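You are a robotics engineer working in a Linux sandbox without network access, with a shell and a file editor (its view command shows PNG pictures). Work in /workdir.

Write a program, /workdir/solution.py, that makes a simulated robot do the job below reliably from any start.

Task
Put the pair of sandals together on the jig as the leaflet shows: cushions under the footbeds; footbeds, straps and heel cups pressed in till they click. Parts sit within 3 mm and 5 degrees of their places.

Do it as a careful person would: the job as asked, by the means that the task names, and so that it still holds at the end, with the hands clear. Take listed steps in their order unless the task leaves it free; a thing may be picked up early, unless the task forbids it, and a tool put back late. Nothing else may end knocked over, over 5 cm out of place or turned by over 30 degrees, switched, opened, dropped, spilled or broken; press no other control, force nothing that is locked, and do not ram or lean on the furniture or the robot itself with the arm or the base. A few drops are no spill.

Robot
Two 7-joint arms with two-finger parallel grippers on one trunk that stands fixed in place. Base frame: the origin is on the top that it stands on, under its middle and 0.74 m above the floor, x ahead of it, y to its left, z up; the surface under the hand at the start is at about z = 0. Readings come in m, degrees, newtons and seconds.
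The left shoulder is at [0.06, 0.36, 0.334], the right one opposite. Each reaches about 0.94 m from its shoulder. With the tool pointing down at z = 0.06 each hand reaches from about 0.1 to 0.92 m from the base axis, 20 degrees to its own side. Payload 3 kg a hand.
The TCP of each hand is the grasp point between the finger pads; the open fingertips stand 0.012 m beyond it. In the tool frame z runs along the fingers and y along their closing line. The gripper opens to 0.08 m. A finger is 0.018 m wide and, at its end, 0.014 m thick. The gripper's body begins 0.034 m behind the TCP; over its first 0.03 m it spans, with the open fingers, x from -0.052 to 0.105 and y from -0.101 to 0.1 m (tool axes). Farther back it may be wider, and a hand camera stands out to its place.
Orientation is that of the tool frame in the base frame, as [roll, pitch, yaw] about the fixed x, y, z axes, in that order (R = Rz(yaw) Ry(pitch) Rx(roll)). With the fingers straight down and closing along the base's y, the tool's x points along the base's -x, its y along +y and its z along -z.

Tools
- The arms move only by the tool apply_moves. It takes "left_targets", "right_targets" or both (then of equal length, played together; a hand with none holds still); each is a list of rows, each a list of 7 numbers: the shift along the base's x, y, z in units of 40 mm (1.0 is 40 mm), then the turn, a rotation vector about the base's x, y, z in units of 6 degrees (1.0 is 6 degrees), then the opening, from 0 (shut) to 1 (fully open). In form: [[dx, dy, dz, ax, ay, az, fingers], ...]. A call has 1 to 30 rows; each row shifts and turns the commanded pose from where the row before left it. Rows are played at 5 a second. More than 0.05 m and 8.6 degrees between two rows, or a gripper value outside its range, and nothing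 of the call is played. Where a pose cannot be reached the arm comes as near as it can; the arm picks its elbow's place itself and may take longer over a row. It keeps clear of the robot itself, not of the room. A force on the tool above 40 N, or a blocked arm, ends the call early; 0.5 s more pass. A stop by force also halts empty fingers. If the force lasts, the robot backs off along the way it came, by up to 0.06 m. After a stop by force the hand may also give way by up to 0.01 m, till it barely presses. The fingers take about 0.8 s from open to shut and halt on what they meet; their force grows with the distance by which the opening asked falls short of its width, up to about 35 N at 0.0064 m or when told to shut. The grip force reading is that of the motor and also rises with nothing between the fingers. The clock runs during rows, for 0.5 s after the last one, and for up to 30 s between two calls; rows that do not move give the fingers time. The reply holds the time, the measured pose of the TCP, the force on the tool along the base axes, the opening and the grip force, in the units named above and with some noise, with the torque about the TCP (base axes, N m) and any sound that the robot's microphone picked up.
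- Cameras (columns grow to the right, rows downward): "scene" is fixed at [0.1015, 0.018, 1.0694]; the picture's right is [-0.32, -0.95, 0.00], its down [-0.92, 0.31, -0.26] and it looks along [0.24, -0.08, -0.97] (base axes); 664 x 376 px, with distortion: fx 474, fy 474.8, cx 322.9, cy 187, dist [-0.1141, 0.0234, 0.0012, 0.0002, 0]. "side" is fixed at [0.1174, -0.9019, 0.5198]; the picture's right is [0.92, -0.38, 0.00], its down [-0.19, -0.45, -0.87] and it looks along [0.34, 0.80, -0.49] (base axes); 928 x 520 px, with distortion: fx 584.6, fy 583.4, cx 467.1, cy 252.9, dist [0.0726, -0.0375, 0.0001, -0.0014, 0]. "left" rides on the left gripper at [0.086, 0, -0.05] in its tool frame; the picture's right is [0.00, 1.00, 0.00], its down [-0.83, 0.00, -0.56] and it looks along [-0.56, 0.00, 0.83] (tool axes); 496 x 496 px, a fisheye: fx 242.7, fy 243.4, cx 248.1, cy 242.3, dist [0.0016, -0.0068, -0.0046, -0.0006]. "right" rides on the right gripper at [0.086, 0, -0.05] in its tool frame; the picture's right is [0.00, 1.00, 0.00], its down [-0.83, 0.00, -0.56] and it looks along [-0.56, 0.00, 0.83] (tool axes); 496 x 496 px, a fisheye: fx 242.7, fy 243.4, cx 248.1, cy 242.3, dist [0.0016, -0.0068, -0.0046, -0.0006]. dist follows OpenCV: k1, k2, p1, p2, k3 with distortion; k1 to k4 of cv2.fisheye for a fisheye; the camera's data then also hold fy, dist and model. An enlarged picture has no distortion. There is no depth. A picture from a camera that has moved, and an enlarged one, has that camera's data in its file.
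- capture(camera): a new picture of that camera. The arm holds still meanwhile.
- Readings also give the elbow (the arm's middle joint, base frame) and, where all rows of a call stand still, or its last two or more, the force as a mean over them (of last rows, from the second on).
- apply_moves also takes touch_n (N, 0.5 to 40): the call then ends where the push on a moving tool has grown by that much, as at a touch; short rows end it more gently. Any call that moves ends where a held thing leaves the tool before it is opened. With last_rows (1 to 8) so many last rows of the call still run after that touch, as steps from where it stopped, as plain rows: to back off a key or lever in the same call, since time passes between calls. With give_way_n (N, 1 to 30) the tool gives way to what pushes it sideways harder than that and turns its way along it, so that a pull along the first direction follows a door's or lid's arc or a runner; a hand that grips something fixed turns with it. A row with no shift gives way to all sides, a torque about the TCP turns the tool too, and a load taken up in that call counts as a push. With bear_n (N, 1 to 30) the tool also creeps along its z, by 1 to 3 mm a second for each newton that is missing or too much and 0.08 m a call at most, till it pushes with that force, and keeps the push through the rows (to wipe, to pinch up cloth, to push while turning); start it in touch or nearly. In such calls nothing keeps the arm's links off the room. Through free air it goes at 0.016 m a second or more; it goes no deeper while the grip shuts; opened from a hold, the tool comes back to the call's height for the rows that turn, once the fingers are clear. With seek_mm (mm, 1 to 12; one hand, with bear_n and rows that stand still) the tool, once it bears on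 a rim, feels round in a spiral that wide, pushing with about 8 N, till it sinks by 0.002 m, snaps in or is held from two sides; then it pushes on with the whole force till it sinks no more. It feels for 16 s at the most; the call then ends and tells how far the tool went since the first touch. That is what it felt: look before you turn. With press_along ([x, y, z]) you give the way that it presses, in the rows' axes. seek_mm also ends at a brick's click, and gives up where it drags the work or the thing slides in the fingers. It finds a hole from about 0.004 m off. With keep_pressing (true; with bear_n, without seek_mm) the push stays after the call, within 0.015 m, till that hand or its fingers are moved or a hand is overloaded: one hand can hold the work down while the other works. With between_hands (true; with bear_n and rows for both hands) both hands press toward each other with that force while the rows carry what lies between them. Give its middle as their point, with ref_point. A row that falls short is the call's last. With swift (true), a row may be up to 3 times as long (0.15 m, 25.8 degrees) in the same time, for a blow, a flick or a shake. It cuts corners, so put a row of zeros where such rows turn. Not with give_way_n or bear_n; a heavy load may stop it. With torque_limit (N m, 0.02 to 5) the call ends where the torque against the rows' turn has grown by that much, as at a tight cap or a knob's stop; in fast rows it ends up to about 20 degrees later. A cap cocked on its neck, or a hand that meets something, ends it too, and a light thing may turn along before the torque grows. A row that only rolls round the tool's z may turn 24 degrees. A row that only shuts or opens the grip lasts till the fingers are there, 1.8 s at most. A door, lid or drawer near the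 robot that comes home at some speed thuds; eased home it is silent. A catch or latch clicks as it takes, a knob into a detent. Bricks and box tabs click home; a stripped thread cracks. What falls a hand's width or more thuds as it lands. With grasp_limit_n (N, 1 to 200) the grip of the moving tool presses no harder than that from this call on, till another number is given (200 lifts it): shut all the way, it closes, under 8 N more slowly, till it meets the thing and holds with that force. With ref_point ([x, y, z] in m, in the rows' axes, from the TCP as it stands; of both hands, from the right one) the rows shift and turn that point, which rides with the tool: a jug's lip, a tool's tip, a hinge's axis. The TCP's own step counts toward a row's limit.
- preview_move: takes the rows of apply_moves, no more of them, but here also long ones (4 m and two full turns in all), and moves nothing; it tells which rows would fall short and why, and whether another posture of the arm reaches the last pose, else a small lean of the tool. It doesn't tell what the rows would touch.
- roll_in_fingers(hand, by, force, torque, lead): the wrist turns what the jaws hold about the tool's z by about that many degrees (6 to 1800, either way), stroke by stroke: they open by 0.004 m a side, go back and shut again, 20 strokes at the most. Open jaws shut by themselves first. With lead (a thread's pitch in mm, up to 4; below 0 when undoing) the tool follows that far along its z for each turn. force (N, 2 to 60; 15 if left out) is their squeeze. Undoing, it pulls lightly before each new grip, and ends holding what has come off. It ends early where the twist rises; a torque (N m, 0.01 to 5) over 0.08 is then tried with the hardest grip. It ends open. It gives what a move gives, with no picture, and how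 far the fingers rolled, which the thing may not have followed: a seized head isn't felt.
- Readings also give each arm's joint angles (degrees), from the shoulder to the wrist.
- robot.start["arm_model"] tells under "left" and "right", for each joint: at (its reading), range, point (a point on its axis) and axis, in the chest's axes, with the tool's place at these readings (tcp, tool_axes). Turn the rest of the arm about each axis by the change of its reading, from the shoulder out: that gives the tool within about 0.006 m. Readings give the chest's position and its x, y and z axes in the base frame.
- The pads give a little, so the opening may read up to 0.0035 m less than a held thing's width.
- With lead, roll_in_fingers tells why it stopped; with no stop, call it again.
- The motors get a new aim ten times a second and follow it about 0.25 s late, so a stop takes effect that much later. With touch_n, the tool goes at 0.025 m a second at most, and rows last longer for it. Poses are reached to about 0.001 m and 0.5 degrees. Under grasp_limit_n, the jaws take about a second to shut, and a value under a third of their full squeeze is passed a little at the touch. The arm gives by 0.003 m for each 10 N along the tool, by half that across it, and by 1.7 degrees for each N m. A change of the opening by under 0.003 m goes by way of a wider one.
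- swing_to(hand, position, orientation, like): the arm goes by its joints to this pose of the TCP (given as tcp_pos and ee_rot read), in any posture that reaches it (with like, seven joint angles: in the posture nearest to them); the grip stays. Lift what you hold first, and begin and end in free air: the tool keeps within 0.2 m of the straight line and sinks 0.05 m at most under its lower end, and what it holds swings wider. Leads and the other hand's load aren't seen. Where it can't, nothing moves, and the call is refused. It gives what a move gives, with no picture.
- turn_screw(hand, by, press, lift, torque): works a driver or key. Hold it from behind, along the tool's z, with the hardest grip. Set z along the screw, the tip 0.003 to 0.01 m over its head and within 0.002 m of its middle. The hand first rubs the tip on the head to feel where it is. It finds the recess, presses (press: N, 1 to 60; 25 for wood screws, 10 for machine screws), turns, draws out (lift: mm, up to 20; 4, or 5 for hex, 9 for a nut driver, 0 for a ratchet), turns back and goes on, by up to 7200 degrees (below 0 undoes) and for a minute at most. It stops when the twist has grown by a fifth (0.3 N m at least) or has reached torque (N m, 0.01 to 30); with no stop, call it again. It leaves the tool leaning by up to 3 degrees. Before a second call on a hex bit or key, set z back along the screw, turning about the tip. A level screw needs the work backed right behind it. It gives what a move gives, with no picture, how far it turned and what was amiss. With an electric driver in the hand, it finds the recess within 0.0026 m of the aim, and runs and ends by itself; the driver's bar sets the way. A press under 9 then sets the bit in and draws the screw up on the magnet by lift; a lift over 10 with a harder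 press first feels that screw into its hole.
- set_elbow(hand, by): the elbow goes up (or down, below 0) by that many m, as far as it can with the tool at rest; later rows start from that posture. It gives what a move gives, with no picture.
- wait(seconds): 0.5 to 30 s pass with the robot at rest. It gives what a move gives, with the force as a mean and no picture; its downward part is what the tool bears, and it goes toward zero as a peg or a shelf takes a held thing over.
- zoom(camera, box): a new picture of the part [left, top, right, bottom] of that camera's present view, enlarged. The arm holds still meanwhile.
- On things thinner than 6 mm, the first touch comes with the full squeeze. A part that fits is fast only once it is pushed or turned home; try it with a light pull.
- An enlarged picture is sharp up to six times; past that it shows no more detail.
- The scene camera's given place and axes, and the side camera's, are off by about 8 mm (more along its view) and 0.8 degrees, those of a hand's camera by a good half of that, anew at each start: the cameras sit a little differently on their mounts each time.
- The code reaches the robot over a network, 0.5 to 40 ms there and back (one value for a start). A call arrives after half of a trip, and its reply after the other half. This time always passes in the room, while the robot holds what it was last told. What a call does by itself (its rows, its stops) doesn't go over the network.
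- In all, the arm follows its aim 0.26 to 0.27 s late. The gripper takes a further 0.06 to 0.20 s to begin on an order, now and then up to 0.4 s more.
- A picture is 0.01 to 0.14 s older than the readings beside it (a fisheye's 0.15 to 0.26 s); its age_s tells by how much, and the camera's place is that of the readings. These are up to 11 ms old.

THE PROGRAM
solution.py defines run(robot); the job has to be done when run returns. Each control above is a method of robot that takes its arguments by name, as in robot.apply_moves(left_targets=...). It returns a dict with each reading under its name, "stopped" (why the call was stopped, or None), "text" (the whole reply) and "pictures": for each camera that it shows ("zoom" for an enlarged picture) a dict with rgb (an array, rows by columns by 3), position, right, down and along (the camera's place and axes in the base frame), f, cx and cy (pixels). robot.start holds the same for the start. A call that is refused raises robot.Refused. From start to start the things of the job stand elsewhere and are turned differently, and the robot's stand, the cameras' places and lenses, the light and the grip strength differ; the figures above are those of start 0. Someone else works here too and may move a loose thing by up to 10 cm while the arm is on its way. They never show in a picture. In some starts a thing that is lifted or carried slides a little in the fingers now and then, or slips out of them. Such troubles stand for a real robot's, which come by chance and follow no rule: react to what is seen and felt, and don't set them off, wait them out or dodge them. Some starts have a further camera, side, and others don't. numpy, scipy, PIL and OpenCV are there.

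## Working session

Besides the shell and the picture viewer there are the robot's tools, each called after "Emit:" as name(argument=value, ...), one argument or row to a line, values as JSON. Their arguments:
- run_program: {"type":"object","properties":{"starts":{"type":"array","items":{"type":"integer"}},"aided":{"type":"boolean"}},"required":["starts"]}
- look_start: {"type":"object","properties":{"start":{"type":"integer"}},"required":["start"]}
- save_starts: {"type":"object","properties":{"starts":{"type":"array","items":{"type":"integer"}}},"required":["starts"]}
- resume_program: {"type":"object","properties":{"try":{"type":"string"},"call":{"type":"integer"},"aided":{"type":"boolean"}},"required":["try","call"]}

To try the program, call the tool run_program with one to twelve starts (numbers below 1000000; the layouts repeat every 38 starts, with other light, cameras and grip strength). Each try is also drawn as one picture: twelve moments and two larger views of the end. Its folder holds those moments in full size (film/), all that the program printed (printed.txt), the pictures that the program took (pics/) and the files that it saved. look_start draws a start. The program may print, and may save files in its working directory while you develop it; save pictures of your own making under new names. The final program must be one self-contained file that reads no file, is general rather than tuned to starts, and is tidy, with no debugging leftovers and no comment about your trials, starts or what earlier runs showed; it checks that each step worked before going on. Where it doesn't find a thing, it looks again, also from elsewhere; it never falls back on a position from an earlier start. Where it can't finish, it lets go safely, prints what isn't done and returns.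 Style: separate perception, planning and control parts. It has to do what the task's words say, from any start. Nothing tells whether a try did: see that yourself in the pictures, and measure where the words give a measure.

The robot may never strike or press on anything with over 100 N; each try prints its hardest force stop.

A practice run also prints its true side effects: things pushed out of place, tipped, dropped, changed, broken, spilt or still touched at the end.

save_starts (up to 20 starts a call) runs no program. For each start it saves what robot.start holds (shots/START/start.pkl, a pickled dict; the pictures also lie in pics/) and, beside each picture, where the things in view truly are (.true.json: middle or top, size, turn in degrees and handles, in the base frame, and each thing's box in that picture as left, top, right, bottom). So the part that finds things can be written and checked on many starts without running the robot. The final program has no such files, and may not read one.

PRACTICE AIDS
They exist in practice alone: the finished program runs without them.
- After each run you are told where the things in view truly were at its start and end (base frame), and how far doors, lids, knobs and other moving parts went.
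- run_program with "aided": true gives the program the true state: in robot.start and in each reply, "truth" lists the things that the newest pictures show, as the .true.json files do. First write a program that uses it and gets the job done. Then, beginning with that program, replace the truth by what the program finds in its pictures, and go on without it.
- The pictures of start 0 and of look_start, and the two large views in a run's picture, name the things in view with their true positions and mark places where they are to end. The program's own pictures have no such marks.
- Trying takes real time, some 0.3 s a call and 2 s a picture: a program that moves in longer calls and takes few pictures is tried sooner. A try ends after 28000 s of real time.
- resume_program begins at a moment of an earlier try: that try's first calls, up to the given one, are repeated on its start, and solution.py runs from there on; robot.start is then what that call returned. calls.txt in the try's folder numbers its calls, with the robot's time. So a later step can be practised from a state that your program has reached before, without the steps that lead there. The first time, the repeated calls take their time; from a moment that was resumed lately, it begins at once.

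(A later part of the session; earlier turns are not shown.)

Emit:
run_program(
  starts=[8,27,6,18,19,31,32,34,36,37,2,7],
  aided=true,
)

```text
start 8: the program ran to its end; ended at 800 s after 732 calls; force stops 0; side effects: none; picture: runs/032_start8/film.png
truly, at the start (base frame, m): sandal jig middle [0.335, 0.01, 0.016], turned -90.0 degrees; left sandal sole middle [0.349, 0.189, 0.014], turned -1.0 degrees; heel cushion middle [0.645, 0.277, 0.005], turned 52.0 degrees; ball cushion middle [0.358, 0.363, 0.005], turned -87.0 degrees; right sandal sole middle [0.325, -0.168, 0.014], turned 0.0 degrees; heel cushion middle [0.157, -0.288, 0.005], turned -5.0 degrees; ball cushion middle [0.237, -0.305, 0.005], turned 93.0 degrees; left footbed middle [0.326, 0.282, 0.004], turned 0.0 degrees; toe strap middle [0.543, 0.28, 0.022], turned 71.0 degrees; instep strap middle [0.496, -0.115, 0.028], turned 152.0 degrees; ankle strap middle [0.504, 0.133, 0.032], turned -19.0 degrees; heel cup middle [0.462, 0.352, 0.026], turned -22.0 degrees; right footbed middle [0.36, -0.261, 0.004], turned 0.0 degrees; toe strap middle [0.611, -0.322, 0.022], turned -168.0 degrees; instep strap middle [0.415, -0.332, 0.028], turned -75.0 degrees; ankle strap middle [0.51, -0.03, 0.032], turned 9.0 degrees
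truly, at the end (base frame, m): sandal jig middle [0.335, 0.01, 0.016], turned -90.0 degrees; left sandal sole middle [0.342, 0.066, 0.035], turned 0.0 degrees; heel cushion middle [0.284, 0.066, 0.036], turned -39.0 degrees; ball cushion middle [0.383, 0.067, 0.036], turned -28.0 degrees; right sandal sole middle [0.343, -0.045, 0.035], turned 0.0 degrees; heel cushion middle [0.285, -0.045, 0.036], turned 118.0 degrees; ball cushion middle [0.383, -0.044, 0.036], turned 139.0 degrees; left footbed middle [0.343, 0.066, 0.045], turned 0.0 degrees; toe strap middle [0.384, 0.066, 0.052], turned 0.0 degrees; instep strap middle [0.342, 0.066, 0.058], turned -180.0 degrees; ankle strap middle [0.302, 0.066, 0.062], turned 0.0 degrees; heel cup middle [0.265, 0.066, 0.056], turned 0.0 degrees; right footbed middle [0.344, -0.045, 0.045], turned 0.0 degrees; toe strap middle [0.385, -0.045, 0.052], turned 180.0 degrees; instep strap middle [0.343, -0.045, 0.058], turned -1.0 degrees; ankle strap middle [0.303, -0.045, 0.062], turned 0.0 degrees
Both sandals are together.

start 27: the program ran to its end; ended at 1534 s after 1387 calls; force stops 2, the hardest at 54 N; side effects: none; picture: runs/032_start27/film.png
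truly, at the start (base frame, m): sandal jig middle [0.335, 0.01, 0.016], turned -90.0 degrees; left sandal sole middle [0.322, 0.189, 0.014], turned 2.0 degrees; heel cushion middle [0.167, 0.13, 0.005], turned 159.0 degrees; ball cushion middle [0.493, 0.377, 0.005], turned -152.0 degrees; right sandal sole middle [0.336, -0.167, 0.014], turned -4.0 degrees; heel cushion middle [0.398, -0.348, 0.005], turned 101.0 degrees; ball cushion middle [0.191, -0.18, 0.005], turned -24.0 degrees; left footbed middle [0.325, 0.282, 0.004], turned 0.0 degrees; toe strap middle [0.474, 0.264, 0.022], turned -65.0 degrees; instep strap middle [0.569, 0.308, 0.028], turned -43.0 degrees; ankle strap middle [0.457, 0.172, 0.032], turned 19.0 degrees; heel cup middle [0.354, 0.378, 0.026], turned 19.0 degrees; right footbed middle [0.334, -0.264, 0.004], turned -1.0 degrees; toe strap middle [0.489, -0.314, 0.022], turned 0.0 degrees; instep strap middle [0.124, -0.235, 0.008], turned 64.0 degrees; ankle strap middle [0.497, -0.128, 0.032], turned -15.0 degrees
truly, at the end (base frame, m): sandal jig middle [0.335, 0.01, 0.016], turned -90.0 degrees; left sandal sole middle [0.343, 0.065, 0.035], turned 0.0 degrees; heel cushion middle [0.285, 0.065, 0.036], turned 160.0 degrees; ball cushion middle [0.383, 0.065, 0.036], turned 148.0 degrees; right sandal sole middle [0.36, -0.29, 0.014], turned 151.0 degrees; heel cushion middle [0.411, -0.318, 0.015], turned -47.0 degrees; ball cushion middle [0.325, -0.27, 0.015], turned 158.0 degrees; left footbed middle [0.343, 0.065, 0.045], turned -1.0 degrees; toe strap middle [0.385, 0.065, 0.052], turned 0.0 degrees; instep strap middle [0.343, 0.065, 0.058], turned 0.0 degrees; ankle strap middle [0.457, 0.172, 0.032], turned 19.0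 degrees; heel cup middle [0.354, 0.378, 0.026], turned 19.0 degrees; right footbed middle [0.359, -0.29, 0.025], turned 150.0 degrees; toe strap middle [0.323, -0.27, 0.031], turned 151.0 degrees; instep strap middle [0.36, -0.29, 0.037], turned 150.0 degrees; ankle strap middle [0.497, -0.128, 0.032], turned -15.0 degrees
left footbed: the left footbed isn't where it was
instep strap: the robot refused a call (row 1 steps farther than a row can; nothing moved)
instep strap: the instep strap can't be made out in the fingers
instep strap: the instep strap isn't where it was
instep strap: it doesn't go into its place
instep strap: the instep strap isn't where it was
instep strap: it doesn't go into its place
instep strap: the instep strap slipped out of the fingers
instep strap: it doesn't go into its place
instep strap: the instep strap isn't where it was
instep strap: it doesn't go into its place
instep strap: it doesn't go into its place
instep strap: it doesn't go into its place
instep strap: the instep strap isn't where it was
instep strap: it doesn't go into its place
Giving up: the instep strap couldn't be put in
Not put in: instep strap of the right sandal, ankle strap of the left sandal, ankle strap of the right sandal, heel cup of the left sandal, heel cup of the right sandal

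start 6: the program ran to its end; ended at 797 s after 749 calls; force stops 0; side effects: none; picture: runs/032_start6/film.png
truly, at the start (base frame, m): sandal jig middle [0.335, -0.19, 0.016], turned -90.0 degrees; left sandal sole middle [0.345, -0.02, 0.014], turned -2.0 degrees; heel cushion middle [0.107, -0.131, 0.005], turned 10.0 degrees; ball cushion middle [0.381, 0.071, 0.005], turned -134.0 degrees; right sandal sole middle [0.316, -0.365, 0.014], turned -4.0 degrees; heel cushion middle [0.172, -0.166, 0.005], turned 139.0 degrees; ball cushion middle [0.462, -0.519, 0.005], turned -115.0 degrees; left footbed middle [0.244, 0.116, 0.004], turned -3.0 degrees; toe strap middle [0.506, 0.152, 0.022], turned 103.0 degrees; instep strap middle [0.077, -0.052, 0.028], turned -83.0 degrees; ankle strap middle [0.486, -0.082, 0.032], turned 0.0 degrees; heel cup middle [0.433, 0.154, 0.026], turned 167.0 degrees; right footbed middle [0.305, -0.473, 0.004], turned 8.0 degrees; toe strap middle [0.602, -0.503, 0.022], turned 47.0 degrees; instep strap middle [0.467, -0.445, 0.028], turned -14.0 degrees; ankle strap middle [0.492, -0.338, 0.032], turned -16.0 degrees
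truly, at the end (base frame, m): sandal jig middle [0.335, -0.19, 0.016], turned -90.0 degrees; left sandal sole middle [0.344, -0.134, 0.035], turned 0.0 degrees; ball cushion middle [0.385, -0.135, 0.036], turned -165.0 degrees; right sandal sole middle [0.343, -0.246, 0.035], turned 0.0 degrees; ball cushion middle [0.383, -0.246, 0.036], turned -175.0 degrees; left footbed middle [0.345, -0.134, 0.045], turned 0.0 degrees; toe strap middle [0.386, -0.134, 0.052], turned -1.0 degrees; instep strap middle [0.344, -0.134, 0.058], turned 180.0 degrees; ankle strap middle [0.304, -0.134, 0.062], turned 0.0 degrees; heel cup middle [0.267, -0.133, 0.056], turned -1.0 degrees; right footbed middle [0.343, -0.246, 0.045], turned 0.0 degrees; toe strap middle [0.385, -0.246, 0.052], turned 0.0 degrees; instep strap middle [0.343, -0.246, 0.058], turned 0.0 degrees; ankle strap middle [0.303, -0.246, 0.062], turned 0.0 degrees; heel cup middle [0.265, -0.246, 0.056], turned 0.0 degrees
Both sandals are together.

start 18: the program ran to its end; ended at 1439 s after 947 calls; force stops 0; side effects: none; picture: runs/032_start18/film.png
truly, at the start (base frame, m): sandal jig middle [0.269, -0.226, 0.016], turned -89.0 degrees; left sandal sole middle [0.325, -0.062, 0.014], turned 0.0 degrees; heel cushion middle [0.233, 0.129, 0.005], turned -70.0 degrees; ball cushion middle [0.491, -0.055, 0.005], turned 45.0 degrees; right sandal sole middle [0.327, -0.4, 0.014], turned 1.0 degrees; heel cushion middle [0.477, -0.428, 0.005], turned 85.0 degrees; ball cushion middle [0.465, -0.56, 0.005], turned 21.0 degrees; left footbed middle [0.135, 0.07, 0.004], turned 109.0 degrees; toe strap middle [0.663, 0.035, 0.022], turned -48.0 degrees; instep strap middle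 [0.376, 0.034, 0.028], turned 147.0 degrees; ankle strap middle [0.502, -0.126, 0.032], turned -22.0 degrees; heel cup middle [0.489, 0.141, 0.026], turned -101.0 degrees; right footbed middle [0.331, -0.52, 0.004], turned -4.0 degrees; toe strap middle [0.531, -0.551, 0.022], turned -173.0 degrees; instep strap middle [0.155, -0.625, 0.028], turned -165.0 degrees; ankle strap middle [0.493, -0.318, 0.032], turned 20.0 degrees
truly, at the end (base frame, m): sandal jig middle [0.269, -0.226, 0.016], turned -89.0 degrees; left sandal sole middle [0.277, -0.171, 0.035], turned 0.0 degrees; ball cushion middle [0.317, -0.171, 0.036], turned 91.0 degrees; right sandal sole middle [0.276, -0.281, 0.035], turned 1.0 degrees; heel cushion middle [0.219, -0.282, 0.036], turned -124.0 degrees; ball cushion middle [0.316, -0.281, 0.036], turned 66.0 degrees; left footbed middle [0.278, -0.171, 0.045], turned 1.0 degrees; toe strap middle [0.319, -0.17, 0.052], turned -179.0 degrees; instep strap middle [0.277, -0.171, 0.058], turned -180.0 degrees; ankle strap middle [0.237, -0.171, 0.062], turned 0.0 degrees; heel cup middle [0.199, -0.171, 0.056], turned 0.0 degrees; right footbed middle [0.277, -0.281, 0.045], turned 1.0 degrees; toe strap middle [0.318, -0.281, 0.052], turned -179.0 degrees; instep strap middle [0.276, -0.282, 0.058], turned -179.0 degrees; ankle strap middle [0.236, -0.282, 0.062], turned -179.0 degrees; heel cup middle [0.199, -0.283, 0.056], turned 1.0 degrees
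right sole: the right sole isn't where it was
right sole: as it sits in the fingers it can't be put in
right sole: as it sits in the fingers it can't be put in
right sole: as it sits in the fingers it can't be put in
right sole: as it sits in the fingers it can't be put in
right sole: as it sits in the fingers it can't be put in
Both sandals are together.

start 19: the program ran to its end; ended at 855 s after 776 calls; force stops 0; side effects: none; picture: runs/032_start19/film.png
truly, at the start (base frame, m): sandal jig middle [0.335, -0.39, 0.016], turned -90.0 degrees; left sandal sole middle [0.325, -0.212, 0.014], turned 0.0 degrees; heel cushion middle [0.169, 0.01, 0.005], turned -173.0 degrees; ball cushion middle [0.413, -0.014, 0.005], turned 8.0 degrees; right sandal sole middle [0.346, -0.568, 0.014], turned 2.0 degrees; heel cushion middle [0.49, -0.558, 0.005], turned 180.0 degrees; ball cushion middle [0.185, -0.615, 0.005], turned -75.0 degrees; left footbed middle [0.338, -0.092, 0.004], turned 6.0 degrees; toe strap middle [0.07, -0.123, 0.022], turned 23.0 degrees; instep strap middle [0.473, -0.204, 0.028], turned 118.0 degrees; ankle strap middle [0.496, -0.333, 0.032], turned 0.0 degrees; heel cup middle [0.624, -0.086, 0.026], turned -87.0 degrees; right footbed middle [0.135, -0.722, 0.004], turned 29.0 degrees; toe strap middle [0.477, -0.733, 0.022], turned -177.0 degrees; instep strap middle [0.645, -0.655, 0.028], turned 9.0 degrees; ankle strap middle [0.487, -0.442, 0.032], turned 11.0 degrees
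truly, at the end (base frame, m): sandal jig middle [0.335, -0.39, 0.016], turned -90.0 degrees; left sandal sole middle [0.342, -0.333, 0.035], turned 0.0 degrees; ball cushion middle [0.381, -0.333, 0.036], turned 70.0 degrees; right sandal sole middle [0.342, -0.447, 0.035], turned -1.0 degrees; heel cushion middle [0.283, -0.446, 0.036], turned -92.0 degrees; ball cushion middle [0.382, -0.448, 0.036], turned 45.0 degrees; left footbed middle [0.343, -0.333, 0.045], turned 0.0 degrees; toe strap middle [0.384, -0.333, 0.052], turned -180.0 degrees; instep strap middle [0.342, -0.333, 0.058], turned 0.0 degrees; ankle strap middle [0.302, -0.333, 0.062], turned -180.0 degrees; heel cup middle [0.265, -0.334, 0.056], turned 0.0 degrees; right footbed middle [0.343, -0.447, 0.045], turned -1.0 degrees; toe strap middle [0.384, -0.447, 0.052], turned 179.0 degrees; instep strap middle [0.342, -0.447, 0.058], turned 0.0 degrees; ankle strap middle [0.302, -0.446, 0.062], turned -1.0 degrees; heel cup middle [0.264, -0.446, 0.056], turned 0.0 degrees
Both sandals are together.

start 31: the program ran to its end; ended at 872 s after 773 calls; force stops 0; side effects: none; picture: runs/032_start31/film.png
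truly, at the start (base frame, m): sandal jig middle [0.335, -0.19, 0.016], turned -90.0 degrees; left sandal sole middle [0.297, -0.013, 0.014], turned 2.0 degrees; heel cushion middle [0.474, 0.065, 0.005], turned -37.0 degrees; ball cushion middle [0.441, 0.158, 0.005], turned -11.0 degrees; right sandal sole middle [0.313, -0.363, 0.014], turned -4.0 degrees; heel cushion middle [0.4, -0.505, 0.005], turned 35.0 degrees; ball cushion middle [0.582, -0.506, 0.005], turned 120.0 degrees; left footbed middle [0.248, 0.107, 0.004], turned -21.0 degrees; toe strap middle [0.659, 0.078, 0.022], turned -84.0 degrees; instep strap middle [0.482, -0.025, 0.028], turned 25.0 degrees; ankle strap middle [0.49, -0.123, 0.032], turned -3.0 degrees; heel cup middle [0.576, 0.182, 0.026], turned 93.0 degrees; right footbed middle [0.274, -0.466, 0.004], turned 2.0 degrees; toe strap middle [0.462, -0.448, 0.022], turned -80.0 degrees; instep strap middle [0.477, -0.538, 0.028], turned -148.0 degrees; ankle strap middle [0.449, -0.366, 0.032], turned 3.0 degrees
truly, at the end (base frame, m): sandal jig middle [0.335, -0.19, 0.016], turned -90.0 degrees; left sandal sole middle [0.343, -0.133, 0.035], turned 0.0 degrees; heel cushion middle [0.285, -0.134, 0.036], turned -37.0 degrees; ball cushion middle [0.383, -0.133, 0.036], turned -55.0 degrees; right sandal sole middle [0.343, -0.246, 0.035], turned 0.0 degrees; heel cushion middle [0.284, -0.245, 0.036], turned 153.0 degrees; ball cushion middle [0.382, -0.247, 0.036], turned 118.0 degrees; left footbed middle [0.344, -0.133, 0.045], turned 0.0 degrees; toe strap middle [0.385, -0.133, 0.052], turned -180.0 degrees; instep strap middle [0.343, -0.133, 0.058], turned 0.0 degrees; ankle strap middle [0.303, -0.133, 0.062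], turned 0.0 degrees; heel cup middle [0.266, -0.133, 0.056], turned 0.0 degrees; right footbed middle [0.343, -0.246, 0.045], turned 0.0 degrees; toe strap middle [0.385, -0.247, 0.052], turned -180.0 degrees; instep strap middle [0.343, -0.246, 0.058], turned -180.0 degrees; ankle strap middle [0.303, -0.246, 0.062], turned -1.0 degrees
toe strap: it doesn't sit right
Both sandals are together.

start 32: the program ran to its end; ended at 761 s after 735 calls; force stops 0; side effects: none; picture: runs/032_start32/film.png
truly, at the start (base frame, m): sandal jig middle [0.335, 0.01, 0.016], turned -90.0 degrees; left sandal sole middle [0.329, 0.187, 0.014], turned -4.0 degrees; heel cushion middle [0.156, 0.27, 0.005], turned 128.0 degrees; ball cushion middle [0.129, 0.104, 0.005], turned 130.0 degrees; right sandal sole middle [0.348, -0.173, 0.014], turned 1.0 degrees; heel cushion middle [0.175, 0.017, 0.005], turned 17.0 degrees; ball cushion middle [0.184, -0.315, 0.005], turned -122.0 degrees; left footbed middle [0.325, 0.282, 0.004], turned 0.0 degrees; toe strap middle [0.42, 0.361, 0.022], turned 37.0 degrees; instep strap middle [0.484, 0.344, 0.028], turned 26.0 degrees; ankle strap middle [0.484, 0.134, 0.032], turned 17.0 degrees; heel cup middle [0.473, 0.237, 0.026], turned -22.0 degrees; right footbed middle [0.329, -0.284, 0.004], turned 0.0 degrees; toe strap middle [0.295, -0.372, 0.022], turned -2.0 degrees; instep strap middle [0.607, -0.281, 0.028], turned 37.0 degrees; ankle strap middle [0.485, -0.024, 0.032], turned -3.0 degrees
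truly, at the end (base frame, m): sandal jig middle [0.335, 0.01, 0.016], turned -90.0 degrees; left sandal sole middle [0.342, 0.066, 0.035], turned 0.0 degrees; heel cushion middle [0.284, 0.065, 0.036], turned -82.0 degrees; ball cushion middle [0.383, 0.066, 0.036], turned 40.0 degrees; right sandal sole middle [0.343, -0.045, 0.035], turned 0.0 degrees; heel cushion middle [0.285, -0.046, 0.036], turned 77.0 degrees; ball cushion middle [0.383, -0.046, 0.036], turned -88.0 degrees; left footbed middle [0.343, 0.066, 0.045], turned 0.0 degrees; toe strap middle [0.384, 0.066, 0.052], turned 0.0 degrees; instep strap middle [0.342, 0.066, 0.058], turned 0.0 degrees; ankle strap middle [0.302, 0.066, 0.062], turned 0.0 degrees; heel cup middle [0.265, 0.066, 0.056], turned 0.0 degrees; right footbed middle [0.344, -0.045, 0.045], turned 0.0 degrees; toe strap middle [0.385, -0.046, 0.052], turned 0.0 degrees; instep strap middle [0.343, -0.046, 0.058], turned 180.0 degrees; ankle strap middle [0.303, -0.045, 0.062], turned 0.0 degrees
heel cushion: as it sits in the fingers it can't be put in
Both sandals are together.

start 34: the program ran to its end; ended at 868 s after 764 calls; force stops 0; side effects: none; picture: runs/032_start34/film.png
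truly, at the start (base frame, m): sandal jig middle [0.335, 0.01, 0.016], turned -90.0 degrees; left sandal sole middle [0.32, 0.183, 0.014], turned 0.0 degrees; heel cushion middle [0.1, 0.227, 0.005], turned 11.0 degrees; ball cushion middle [0.285, 0.383, 0.005], turned 17.0 degrees; right sandal sole middle [0.322, -0.158, 0.014], turned 0.0 degrees; heel cushion middle [0.325, -0.304, 0.005], turned 45.0 degrees; ball cushion middle [0.398, -0.259, 0.005], turned -100.0 degrees; left footbed middle [0.317, 0.292, 0.004], turned 1.0 degrees; toe strap middle [0.491, 0.264, 0.022], turned 26.0 degrees; instep strap middle [0.445, 0.426, 0.028], turned 101.0 degrees; ankle strap middle [0.454, 0.169, 0.032], turned 0.0 degrees; heel cup middle [0.177, 0.194, 0.026], turned 141.0 degrees; right footbed middle [0.107, -0.226, 0.004], turned 0.0 degrees; toe strap middle [0.484, -0.315, 0.022], turned -150.0 degrees; instep strap middle [0.369, -0.35, 0.028], turned 90.0 degrees; ankle strap middle [0.454, -0.159, 0.032], turned 8.0 degrees
truly, at the end (base frame, m): sandal jig middle [0.335, 0.01, 0.016], turned -90.0 degrees; left sandal sole middle [0.344, 0.065, 0.035], turned 0.0 degrees; heel cushion middle [0.286, 0.066, 0.036], turned 102.0 degrees; ball cushion middle [0.383, 0.066, 0.036], turned -104.0 degrees; right sandal sole middle [0.343, -0.045, 0.035], turned 0.0 degrees; heel cushion middle [0.284, -0.046, 0.036], turned 78.0 degrees; ball cushion middle [0.383, -0.045, 0.036], turned -129.0 degrees; left footbed middle [0.344, 0.065, 0.045], turned 0.0 degrees; toe strap middle [0.386, 0.065, 0.052], turned 0.0 degrees; instep strap middle [0.344, 0.065, 0.058], turned 0.0 degrees; ankle strap middle [0.304, 0.065, 0.062], turned 0.0 degrees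; heel cup middle [0.266, 0.065, 0.056], turned 0.0 degrees; right footbed middle [0.343, -0.045, 0.045], turned 0.0 degrees; toe strap middle [0.385, -0.045, 0.052], turned -180.0 degrees; instep strap middle [0.343, -0.046, 0.058], turned -180.0 degrees; ankle strap middle [0.303, -0.046, 0.062], turned 0.0 degrees
heel cushion: as it sits in the fingers it can't be put in
heel cushion: the heel cushion isn't where it was
right footbed: the right footbed can't be made out in the fingers
right footbed: the right footbed isn't where it was
Both sandals are together.

start 36: the program ran to its end; ended at 1037 s after 838 calls; force stops 0; side effects: none; picture: runs/032_start36/film.png
truly, at the start (base frame, m): sandal jig middle [0.27, -0.391, 0.016], turned -1.0 degrees; left sandal sole middle [0.339, -0.21, 0.014], turned 2.0 degrees; heel cushion middle [0.094, -0.206, 0.005], turned -82.0 degrees; ball cushion middle [0.159, -0.049, 0.005], turned -106.0 degrees; right sandal sole middle [0.325, -0.568, 0.014], turned 0.0 degrees; heel cushion middle [0.498, -0.723, 0.005], turned 54.0 degrees; ball cushion middle [0.59, -0.649, 0.005], turned -172.0 degrees; left footbed middle [0.326, -0.118, 0.004], turned 0.0 degrees; toe strap middle [0.53, -0.012, 0.022], turned -96.0 degrees; instep strap middle [0.475, -0.113, 0.028], turned 55.0 degrees; ankle strap middle [0.494, -0.318, 0.032], turned -38.0 degrees; heel cup middle [0.432, -0.316, 0.026], turned -163.0 degrees; right footbed middle [0.136, -0.675, 0.004], turned 14.0 degrees; toe strap middle [0.473, -0.613, 0.022], turned 120.0 degrees; instep strap middle [0.18, -0.551, 0.028], turned 113.0 degrees; ankle strap middle [0.441, -0.479, 0.032], turned 26.0 degrees
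truly, at the end (base frame, m): sandal jig middle [0.27, -0.391, 0.016], turned -1.0 degrees; left sandal sole middle [0.215, -0.382, 0.035], turned 89.0 degrees; heel cushion middle [0.213, -0.44, 0.036], turned 126.0 degrees; ball cushion middle [0.327, -0.346, 0.036], turned 178.0 degrees; right sandal sole middle [0.326, -0.385, 0.035], turned 88.0 degrees; heel cushion middle [0.324, -0.444, 0.036], turned 81.0 degrees; ball cushion middle [0.215, -0.342, 0.036], turned -98.0 degrees; left footbed middle [0.32, -0.11, 0.004], turned 0.0 degrees; toe strap middle [0.53, -0.012, 0.022], turned -96.0 degrees; instep strap middle [0.475, -0.113, 0.028], turned 55.0 degrees; ankle strap middle [0.494, -0.318, 0.032], turned -38.0 degrees; heel cup middle [0.432, -0.316, 0.026], turned -163.0 degrees; right footbed middle [0.136, -0.675, 0.004], turned 14.0 degrees; toe strap middle [0.473, -0.613, 0.022], turned 120.0 degrees; instep strap middle [0.18, -0.551, 0.028], turned 113.0 degrees; ankle strap middle [0.441, -0.479, 0.032], turned 26.0 degrees
ball cushion: as it sits in the fingers it can't be put in
ball cushion: as it sits in the fingers it can't be put in
ball cushion: the hand met something on its way down
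left footbed: the left footbed isn't where it was
left footbed: the left footbed slipped out of the fingers
left footbed: the left footbed slipped out of the fingers
Giving up: the left footbed couldn't be put in
Not put in: left footbed of the left sandal, right footbed of the right sandal, toe strap of the left sandal, toe strap of the right sandal, instep strap of the left sandal, instep strap of the right sandal, ankle strap of the left sandal, ankle strap of the right sandal, heel cup of the left sandal, heel cup of the right sandal

start 37: the program ran to its end; ended at 893 s after 822 calls; force stops 1, the hardest at 40 N; side effects: none; picture: runs/032_start37/film.png
truly, at the start (base frame, m): sandal jig middle [0.335, -0.29, 0.016], turned -90.0 degrees; left sandal sole middle [0.308, -0.116, 0.014], turned 4.0 degrees; heel cushion middle [0.15, 0.064, 0.005], turned 174.0 degrees; ball cushion middle [0.422, 0.046, 0.005], turned 59.0 degrees; right sandal sole middle [0.343, -0.468, 0.014], turned 2.0 degrees; heel cushion middle [0.596, -0.54, 0.005], turned 147.0 degrees; ball cushion middle [0.196, -0.644, 0.005], turned 84.0 degrees; left footbed middle [0.26, -0.023, 0.004], turned 0.0 degrees; toe strap middle [0.624, 0.026, 0.022], turned -180.0 degrees; instep strap middle [0.465, -0.028, 0.028], turned -133.0 degrees; ankle strap middle [0.503, -0.242, 0.032], turned -13.0 degrees; heel cup middle [0.07, 0.092, 0.026], turned -125.0 degrees; right footbed middle [0.358, -0.629, 0.004], turned -93.0 degrees; toe strap middle [0.491, -0.572, 0.022], turned -122.0 degrees; instep strap middle [0.49, -0.437, 0.028], turned -175.0 degrees; ankle strap middle [0.488, -0.313, 0.032], turned 11.0 degrees
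truly, at the end (base frame, m): sandal jig middle [0.335, -0.29, 0.016], turned -90.0 degrees; left sandal sole middle [0.343, -0.234, 0.035], turned 0.0 degrees; heel cushion middle [0.285, -0.234, 0.036], turned -157.0 degrees; ball cushion middle [0.383, -0.233, 0.036], turned 133.0 degrees; right sandal sole middle [0.344, -0.346, 0.035], turned -1.0 degrees; heel cushion middle [0.287, -0.346, 0.036], turned -162.0 degrees; ball cushion middle [0.384, -0.347, 0.036], turned -172.0 degrees; left footbed middle [0.343, -0.234, 0.045], turned 0.0 degrees; toe strap middle [0.385, -0.234, 0.052], turned 180.0 degrees; instep strap middle [0.343, -0.234, 0.058], turned -180.0 degrees; ankle strap middle [0.303, -0.234, 0.062], turned 0.0 degrees; heel cup middle [0.265, -0.234, 0.056], turned 0.0 degrees; right footbed middle [0.345, -0.346, 0.045], turned -1.0 degrees; toe strap middle [0.386, -0.346, 0.052], turned 179.0 degrees; instep strap middle [0.344, -0.346, 0.058], turned 179.0 degrees; ankle strap middle [0.304, -0.345, 0.062], turned -1.0 degrees
heel cushion: the heel cushion slipped out of the fingers
heel cup: it doesn't go into its place
Both sandals are together.

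start 2: the program ran to its end; ended at 1169 s after 960 calls; force stops 0; side effects: none; picture: runs/032_start2/film.png
truly, at the start (base frame, m): sandal jig middle [0.285, -0.19, 0.016], turned -90.0 degrees; left sandal sole middle [0.278, -0.017, 0.014], turned -3.0 degrees; heel cushion middle [0.404, 0.185, 0.005], turned 35.0 degrees; ball cushion middle [0.145, 0.069, 0.005], turned 120.0 degrees; right sandal sole middle [0.238, -0.359, 0.014], turned 0.0 degrees; heel cushion middle [0.463, -0.478, 0.005], turned 53.0 degrees; ball cushion middle [0.279, -0.569, 0.005], turned -101.0 degrees; left footbed middle [0.276, 0.082, 0.004], turned 0.0 degrees; toe strap middle [0.435, 0.097, 0.022], turned -173.0 degrees; instep strap middle [0.513, 0.161, 0.028], turned 60.0 degrees; ankle strap middle [0.456, -0.18, 0.032], turned -9.0 degrees; heel cup middle [0.309, 0.159, 0.026], turned -35.0 degrees; right footbed middle [0.261, -0.49, 0.004], turned 0.0 degrees; toe strap middle [0.542, -0.404, 0.022], turned 18.0 degrees; instep strap middle [0.441, -0.339, 0.028], turned -10.0 degrees; ankle strap middle [0.445, -0.253, 0.032], turned 3.0 degrees
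truly, at the end (base frame, m): sandal jig middle [0.285, -0.19, 0.016], turned -90.0 degrees; left sandal sole middle [0.292, -0.135, 0.035], turned 0.0 degrees; heel cushion middle [0.235, -0.134, 0.036], turned -25.0 degrees; right sandal sole middle [0.292, -0.247, 0.035], turned -1.0 degrees; heel cushion middle [0.234, -0.246, 0.036], turned 82.0 degrees; ball cushion middle [0.332, -0.248, 0.036], turned -48.0 degrees; left footbed middle [0.293, -0.135, 0.045], turned 0.0 degrees; toe strap middle [0.335, -0.134, 0.052], turned 180.0 degrees; instep strap middle [0.293, -0.134, 0.058], turned 0.0 degrees; ankle strap middle [0.253, -0.135, 0.062], turned 0.0 degrees; heel cup middle [0.215, -0.135, 0.056], turned 0.0 degrees; right footbed middle [0.292, -0.247, 0.045], turned -1.0 degrees; toe strap middle [0.334, -0.248, 0.052], turned -1.0 degrees; instep strap middle [0.292, -0.247, 0.058], turned 179.0 degrees; ankle strap middle [0.252, -0.246, 0.062], turned -1.0 degrees; heel cup middle [0.214, -0.246, 0.056], turned -1.0 degrees
right sole: the right sole slipped out of the fingers
ball cushion: as it sits in the fingers it can't be put in
ball cushion: as it sits in the fingers it can't be put in
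ball cushion: the hand met something on its way down
ball cushion: the ball cushion slipped out of the fingers
ball cushion: the ball cushion slipped out of the fingers
ball cushion: the ball cushion isn't between the fingers as it should be
toe strap: the hand met something on its way down
instep strap: the instep strap slipped out of the fingers
Both sandals are together.

start 7: the program ran to its end; ended at 1077 s after 782 calls; force stops 0; side effects: none; picture: runs/032_start7/film.png
truly, at the start (base frame, m): sandal jig middle [0.335, -0.14, 0.016], turned -90.0 degrees; left sandal sole middle [0.325, 0.038, 0.014], turned 0.0 degrees; heel cushion middle [0.154, 0.25, 0.005], turned -59.0 degrees; ball cushion middle [0.481, 0.141, 0.005], turned -175.0 degrees; right sandal sole middle [0.385, -0.313, 0.014], turned 3.0 degrees; heel cushion middle [0.341, -0.495, 0.005], turned 80.0 degrees; ball cushion middle [0.581, -0.408, 0.005], turned 57.0 degrees; left footbed middle [0.286, 0.164, 0.004], turned -12.0 degrees; toe strap middle [0.479, 0.022, 0.022], turned 53.0 degrees; instep strap middle [0.466, 0.24, 0.028], turned 16.0 degrees; ankle strap middle [0.49, -0.101, 0.032], turned 25.0 degrees; heel cup middle [0.559, 0.248, 0.026], turned 155.0 degrees; right footbed middle [0.286, -0.409, 0.004], turned -1.0 degrees; toe strap middle [0.502, -0.462, 0.022], turned -30.0 degrees; instep strap middle [0.419, -0.511, 0.028], turned -139.0 degrees; ankle strap middle [0.509, -0.185, 0.032], turned 3.0 degrees
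truly, at the end (base frame, m): sandal jig middle [0.335, -0.14, 0.016], turned -90.0 degrees; left sandal sole middle [0.343, -0.085, 0.035], turned 0.0 degrees; heel cushion middle [0.06, 0.273, 0.005], turned -64.0 degrees; ball cushion middle [0.383, -0.085, 0.036], turned 66.0 degrees; right sandal sole middle [0.343, -0.196, 0.035], turned 0.0 degrees; heel cushion middle [0.285, -0.084, 0.036], turned -161.0 degrees; ball cushion middle [0.581, -0.408, 0.005], turned 57.0 degrees; left footbed middle [0.286, 0.164, 0.004], turned -12.0 degrees; toe strap middle [0.479, 0.022, 0.022], turned 53.0 degrees; instep strap middle [0.466, 0.24, 0.028], turned 16.0 degrees; ankle strap middle [0.49, -0.101, 0.032], turned 25.0 degrees; heel cup middle [0.559, 0.248, 0.026], turned 155.0 degrees; right footbed middle [0.286, -0.409, 0.004], turned -1.0 degrees; toe strap middle [0.502, -0.462, 0.022], turned -30.0 degrees; instep strap middle [0.419, -0.511, 0.028], turned -139.0 degrees; ankle strap middle [0.509, -0.185, 0.032], turned 3.0 degrees
heel cushion: the heel cushion isn't where it was
Giving up: no heel cushion was found that a hand can take
Not put in: heel cushion of the right sandal, ball cushion of the right sandal, left footbed of the left sandal, right footbed of the right sandal, toe strap of the left sandal, toe strap of the right sandal, instep strap of the left sandal, instep strap of the right sandal, ankle strap of the left sandal, ankle strap of the right sandal, heel cup of the left sandal, heel cup of the right sandal
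```

```bash
cd /workdir/runs/032_start27; n=$(grep -n "steps farther" dev.txt | head -1 | cut -d: -f1); sed -n "$((n-32)),$((n+22))p" dev.txt | cut -c1-210
```

```text
  589.6 step ======== instep strap 1 real 847 cpu 105
  589.6 pick right instep strap at [ 0.12 -0.23  0.01] lean 90 hold [ 0.  0. 37.] w51 tilt 53 cost 14.0 lift 0.050
  593.0     swing   [0.4386, 0.3603, 0.6271] F [0.6, -0.2, -0.1] op 0.0698   [ -1. -25.   1. 100.   0. 105.  -0.]
  594.4     swing   [0.4646, -0.2464, 0.458] F [0.2, -0.2, -0.4] op 0.0798   [ 14. -16.   2. 116.  -0.  94.   0.]
  596.5     swing   [0.1278, -0.2266, 0.0688] F [-0.9, -1.0, -0.3] op 0.0798   [ 56.   9.   6. 164.  -2.  61.   1.]
  597.7     apply 1x [0. 0. 0.] f65  [0.1277, -0.2263, 0.069] F [0.5, 0.5, 0.2] op 0.0648   
  598.7   #88 track instep strap e0.93 c0.97 s1.00 d [ 0.2 -0.3  0.2 -0.   0.  -0. ] TRUE-err [-0.6  0.2  0.1] yaw -0.1 tilt 90.0/90 
  600.6     apply 6x [ -0.2  -0.2 -29.9] f65 {'touch_n': 6} [0.1269, -0.2267, 0.038] F [-0.6, 0.1, 0.8] op 0.0648   
  601.6   #89 track instep strap e0.93 c0.97 s1.00 d [-0.1  0.   0.  -0.   0.  -0.1] TRUE-err [-0.7  0.2  0.1] yaw -0.2 tilt 90.0/90 
  603.0     apply 4x [  0.5   0.  -18.9] f65 {'touch_n': 6} [0.1287, -0.2251, 0.0202] F [0.0, -0.8, -0.2] op 0.0648   
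  603.8     apply 1x [-1.3 -1.5 -1.1] f65  [0.1272, -0.2272, 0.0191] F [-0.7, 0.3, 0.2] op 0.0648   
  604.5     apply 1x [0.2 0.6 0. ] f65  [0.1273, -0.2273, 0.019] F [0.1, -0.1, -0.1] op 0.0648   
  605.3     apply 1x [0.1 0.7 0.1] f65  [0.1275, -0.2262, 0.02] F [-0.7, -0.1, 0.8] op 0.0648   
  606.8     apply 1x [0. 0. 0.] f0  [0.1276, -0.2262, 0.0198] F [-0.4, 1.2, 0.1] op 0.0543   
  607.8     apply 2x [ 0.   0.  49.2] f0  [0.1263, -0.228, 0.0685] F [-0.8, -0.3, 0.1] op 0.0543   
  608.8   #90 measure_load instep strap e0.83 c0.98 s0.95 d [-0.1  0.5  0.2 -0.   0.  -0.1] TRUE-err [-0.1  0.  -0.3] yaw -86.0 tilt 89.8/90 
  608.8 insert 
  610.8     swing   [0.262, -0.033, 0.1733] F [0.0, 0.4, -0.4] op 0.0543   [ 50.   0.   7. 142.   4.  62. -38.]
  614.3     swing   [0.3542, -0.0466, 0.1346] F [-0.1, 0.4, 0.2] op 0.0543   [  26.   16.   12.  130.   21.   66. -155.]
  615.3   #91 measure_load instep strap e0.90 c0.63 s0.97 d [-0.3  0.4  0.2  0.  -0.2  0. ] TRUE-err [-0.6 -0.2  0.6] yaw 0.2 tilt 0.3/1 
  615.3   #92 track right sole e0.79 c0.67 s0.44 d [ 1.1  0.6 -0.2 -0.  -0.   0.4] TRUE-err [ 0.7  0.2 -0.3] yaw -0.0 tilt 0.0/0 
  616.3     apply 1x [ 1.3  0.6 -2.8] f0  [0.3552, -0.0455, 0.1325] F [-0.4, -0.6, -0.3] op 0.0543   
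  619.1     apply 11x [  0.2  -0.4 -50.1] f0 {'touch_n': 6} [0.354, -0.046, 0.0799] F [-0.4, -0.4, -0.3] op 0.0543   
  620.1   #93 measure_load instep strap e0.90 c0.70 s0.76 d [-0.1  0.1 -0.  -0.1  0.  -0. ] TRUE-err [-0.7  0.  -0. ] yaw 0.2 tilt 0.2/0 
  620.1   #94 track right sole e0.81 c0.64 s0.24 d [-1.  -0.4  0.1 -0.   0.  -0.1] TRUE-err [-0.4 -0.2 -0.2] yaw -0.1 tilt 0.0/0 
  623.0     apply 11x [  0.3  -0.4 -17.9] f0 {'touch_n': 5} [0.3564, -0.0468, 0.0669] F [-0.6, 0.1, 1.3] op 0.0543 row 11 (right hand): TOUCH  
  625.2     apply 8x [0. 0. 0.] f0 {'bear_n': 14} [0.3574, -0.046, 0.0654] F [-2.8, -3.7, 15.3] op 0.0543   
  626.1     apply 2x [-3.  -0.5 17.2] f0  [0.354, -0.0467, 0.0773] F [0.1, -1.2, -0.9] op 0.0543  ['heard: pop'] 
  627.1   #95 measure_load*20 instep strap e0.46 c0.03 s0.41 d [ 33.2  -0.6  22.1  -1.5 -58.9  -0.2] TRUE-err [8.7 0.6 7.8] yaw 0.6 tilt 59.0/4 
  627.1   #96 track right sole e0.36 c0.41 s0.25 d [ 0.1  0.2 -0.3  0.  -0.  -0. ] TRUE-err [ 1.8 -0.1 -6.5] yaw -0.1 tilt 0.0/1 
  630.6     apply 10x [-9.2  0.1 -8.6] f0  [0.3502, -0.0468, 0.076] F [-0.7, 0.5, 1.4] op 0.0545 row 5 (right hand): the force on the tool passed its limit at 40 N (the readings are from after the stop)  
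  631.8     apply 7x [-5.3  0.3 -7.3] f0  [0.3558, -0.0445, 0.0862] F [-1.9, 0.5, 4.9] op 0.0545 row 4 (right hand): the force on the tool passed its limit at 54 N (the readings are from after the stop)  
  631.8     REFUSED apply_moves None 0 the robot refused a call (row 1 steps farther than a row can; nothing moved)
  632.7     apply 2x [ 0.   0.  46.3] f0  [0.3551, -0.0456, 0.1304] F [-0.1, 0.3, 0.1] op 0.0545   
  632.7 SETBACK in insert : the robot refused a call (row 1 steps farther than a row can; nothing moved) [  18.   32.   16.  114.   24.   90. -156.]
  632.7 set_down 
  633.7   #97 measure_load*25 instep strap e0.84 c0.64 s0.96 d [-24.3   0.8 -11.4   1.3  23.    0.5] TRUE-err [-0.3 -0.3  0.4] yaw 0.6 tilt 10.3/11 
  637.1     swing   [0.3555, -0.0456, 0.2501] F [-0.4, 0.0, -0.2] op 0.0545   [  15.   19.   18.  113.   26.  103. -152.]
  642.3     swing   [0.3633, -0.2887, 0.0756] F [-0.5, -0.2, 0.4] op 0.0546   [ 12.   3.   2. 161.  -9.  33.  -8.]
  643.3   #98 measure_load instep strap e0.80 c0.90 s0.94 d [-0.5 -0.1  0.  -0.2  0.2  0.1] TRUE-err [-0.3  0.3  0.1] yaw -11.8 tilt 90.4/91 
  645.7     apply 8x [ -0.3   0.6 -38.2] f0 {'touch_n': 6} [0.3627, -0.2863, 0.0374] F [-0.5, -0.1, -0.6] op 0.0546   
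  647.4     apply 5x [  0.3  -1.7 -14.1] f0 {'touch_n': 4} [0.364, -0.288, 0.0253] F [-0.6, 0.2, 1.2] op 0.0546 row 5 (right hand): TOUCH  
  648.4     apply 1x [0. 0. 0.] f65  [0.364, -0.288, 0.0252] F [-0.4, -0.1, 1.3] op 0.0644   
  649.5     apply 3x [ 0.   0.  50.3] f65  [0.3635, -0.2882, 0.076] F [0.1, 0.1, 0.2] op 0.0644   
  650.5   #99 track instep strap e0.90 c0.88 s1.00 d [ 0.6  0.1 -0.1 -0.   0.   0.3] TRUE-err [-0.5  0.2 -0.1] yaw -3.7 tilt 90.0/90 
  650.5 pick right instep strap at [ 0.36 -0.29  0.01] lean 90 hold [ 0.  0. 37.] w51 tilt 48 cost 16.9 lift 0.050
  653.3     swing   [0.369, -0.2851, 0.0696] F [-0.5, 0.1, 0.7] op 0.0644   [ 20.  21.  -2. 137.  -9.  69.  -5.]
  654.3   #100 track instep strap e0.92 c0.95 s1.00 d [-0.4 -0.1  0.   0.  -0.   0.1] TRUE-err [-0.9  0.1 -0.1] yaw -3.6 tilt 90.0/90 
  656.4     apply 7x [ -0.8  -0.1 -30.5] f65 {'touch_n': 6} [0.3677, -0.2853, 0.0386] F [-0.2, -0.3, -0.6] op 0.0644   
  657.4   #101 track instep strap e0.92 c0.96 s1.00 d [ 0.2  0.   0.2 -0.  -0.  -0. ] TRUE-err [-0.7  0.1  0.1] yaw -3.6 tilt 90.0/90 
  658.8     apply 4x [  0.5  -0.  -19.7] f65 {'touch_n': 6} [0.3682, -0.2849, 0.0181] F [-0.6, 0.8, 0.6] op 0.0644   
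  660.3     apply 1x [0. 0. 0.] f0  [0.3682, -0.2849, 0.0182] F [-0.2, -0.3, 1.0] op 0.0544   
  661.5     apply 3x [ 0.   0.  51.2] f0  [0.3673, -0.2851, 0.071] F [1.0, -0.3, 0.4] op 0.0544   
  662.5   #102 measure_load instep strap e0.84 c0.97 s0.94 d [ 0.1  0.4  0.4  0.2 -0.  -0.2] TRUE-err [-0.3  0.6  0.1] yaw -55.9 tilt 89.9/90 
  662.5 insert 
```

```bash
cd /workdir/runs/032_start7; grep -n "step\|pick\|SETBACK\|survey\|study\|search_near" dev.txt | cut -c1-200 | tail -22; grep -B7 "isn't where" dev.txt | cut -c1-200
```

```text
402:  928.0 search_near [0.62 0.2  0.  ] ['heel cushion']
404:  939.6 study heel cushion [0.33 0.3  0.01] 0.77
409:  952.9   #50 study*19 heel cushion e0.64 c0.38 s1.00 d [-22.6 -22.2  17.6  -1.8 -50.8 152.4] TRUE-err [268.9  25.4  24. ] yaw -0.0 tilt 36.2/0 
410:  952.9 study heel cushion [0.4  0.29 0.01] 0.69
414:  969.2   #51 study*15 heel cushion e0.65 c0.30 s1.00 d [ -15.1   -4.3   34.7   -6.9   -4.3 -179.1] TRUE-err [320.   19.1  27.8] yaw -0.0 tilt 76.5/0 
415:  969.2 search_near [ 0.62 -0.6   0.  ] ['heel cushion']
418:  977.4 search_near [ 0.4 -0.6  0. ] ['heel cushion']
420:  981.1 search_near [ 0.12 -0.6   0.  ] ['heel cushion']
422:  987.2 study heel cushion [ 0.36 -0.64  0.01] 1.03
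426: 1000.4   #52 study*4 heel cushion e0.49 c0.20 s1.00 d [ -7.2  -1.8  -4.4 -16.6  25.4   4.6] TRUE-err [  77.3 -553.4  -11. ] yaw -0.0 tilt 75.0/0 
427: 1000.4 search_near [0.12 0.4  0.  ] ['heel cushion']
432: 1013.0 study heel cushion [0.06 0.27 0.01] 0.74
433: 1013.0 SETBACK in study : there is no way to a pose [67. 69. 14. 29. 11. 91. 73.]
434: 1013.0 search_near [0.4 0.4 0. ] ['heel cushion']
436: 1022.2 study heel cushion [0.39 0.29 0.01] 0.68
440: 1035.1   #53 study*19 heel cushion e0.70 c0.29 s1.00 d [ -3.6   3.   -7.2 -13.1   7.5   5.3] TRUE-err [316.7  18.6  22.2] yaw 0.0 tilt 64.4/0 
441: 1035.1 study heel cushion [0.39 0.29 0.01] 0.68
445: 1050.1   #54 study*20 heel cushion e0.75 c0.21 s0.59 d [  -3.1   -1.6   -6.8   -0.4 -144.1   -3.8] TRUE-err [298.4  30.8  41.7] yaw -0.0 tilt 92.7/0 
446: 1050.1 search_near [0.62 0.4  0.  ] ['heel cushion']
448: 1057.3 study heel cushion [0.36 0.28 0.01] 0.53
452: 1070.7   #55 study*4 heel cushion e0.64 c0.31 s1.00 d [  6.    8.4  10.4  -8.3  24.5 -87. ] TRUE-err [317.8  18.7  19. ] yaw 0.0 tilt 69.3/0 
453: 1070.7 SETBACK in step : no heel cushion was found that a hand can take [57. 43.  3. 84. -3. 53. 16.]
  247.2 pick right heel cushion at [0.15 0.25 0.  ] lean 0 hold [0. 0. 6.] w28 tilt 28 cost 4.9 lift 0.050
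  250.4     swing   [0.4484, -0.1089, 0.2355] F [-0.2, -0.1, -0.2] op 0.0789   [ 48.  16.   3. 112.  -2.  52.  52.]
  252.6     swing   [0.4389, 0.3604, 0.6276] F [0.9, 0.3, -0.2] op 0.0789   [  0. -25.  -0. 100.  -0. 105.  -0.]
  254.9     swing   [0.3813, 0.1641, 0.1617] F [0.0, -0.2, 0.2] op 0.0799   [ 25.  28.  33. 113.  -4.  44. -60.]
  256.9     swing   [0.1555, 0.25, 0.0681] F [-0.5, -0.5, 0.5] op 0.0799   [ 34.  45.  43. 117.  -3.  23. -81.]
  258.9     apply 1x [0. 0. 0.] f42  [0.1543, 0.25, 0.0685] F [-0.9, 0.6, -0.9] op 0.0422   
  259.9   #19 track heel cushion e0.03 c0.02 s1.00 d [10.3  0.3 -0.2  0.   0.   0. ] TRUE-err [104.7 -22.6  -0.8] yaw 0.0 tilt 0.0/0 
  259.9 SETBACK in pick : the heel cushion isn't where it was [ 34.  45.  43. 117.  -3.  23. -81.]
```

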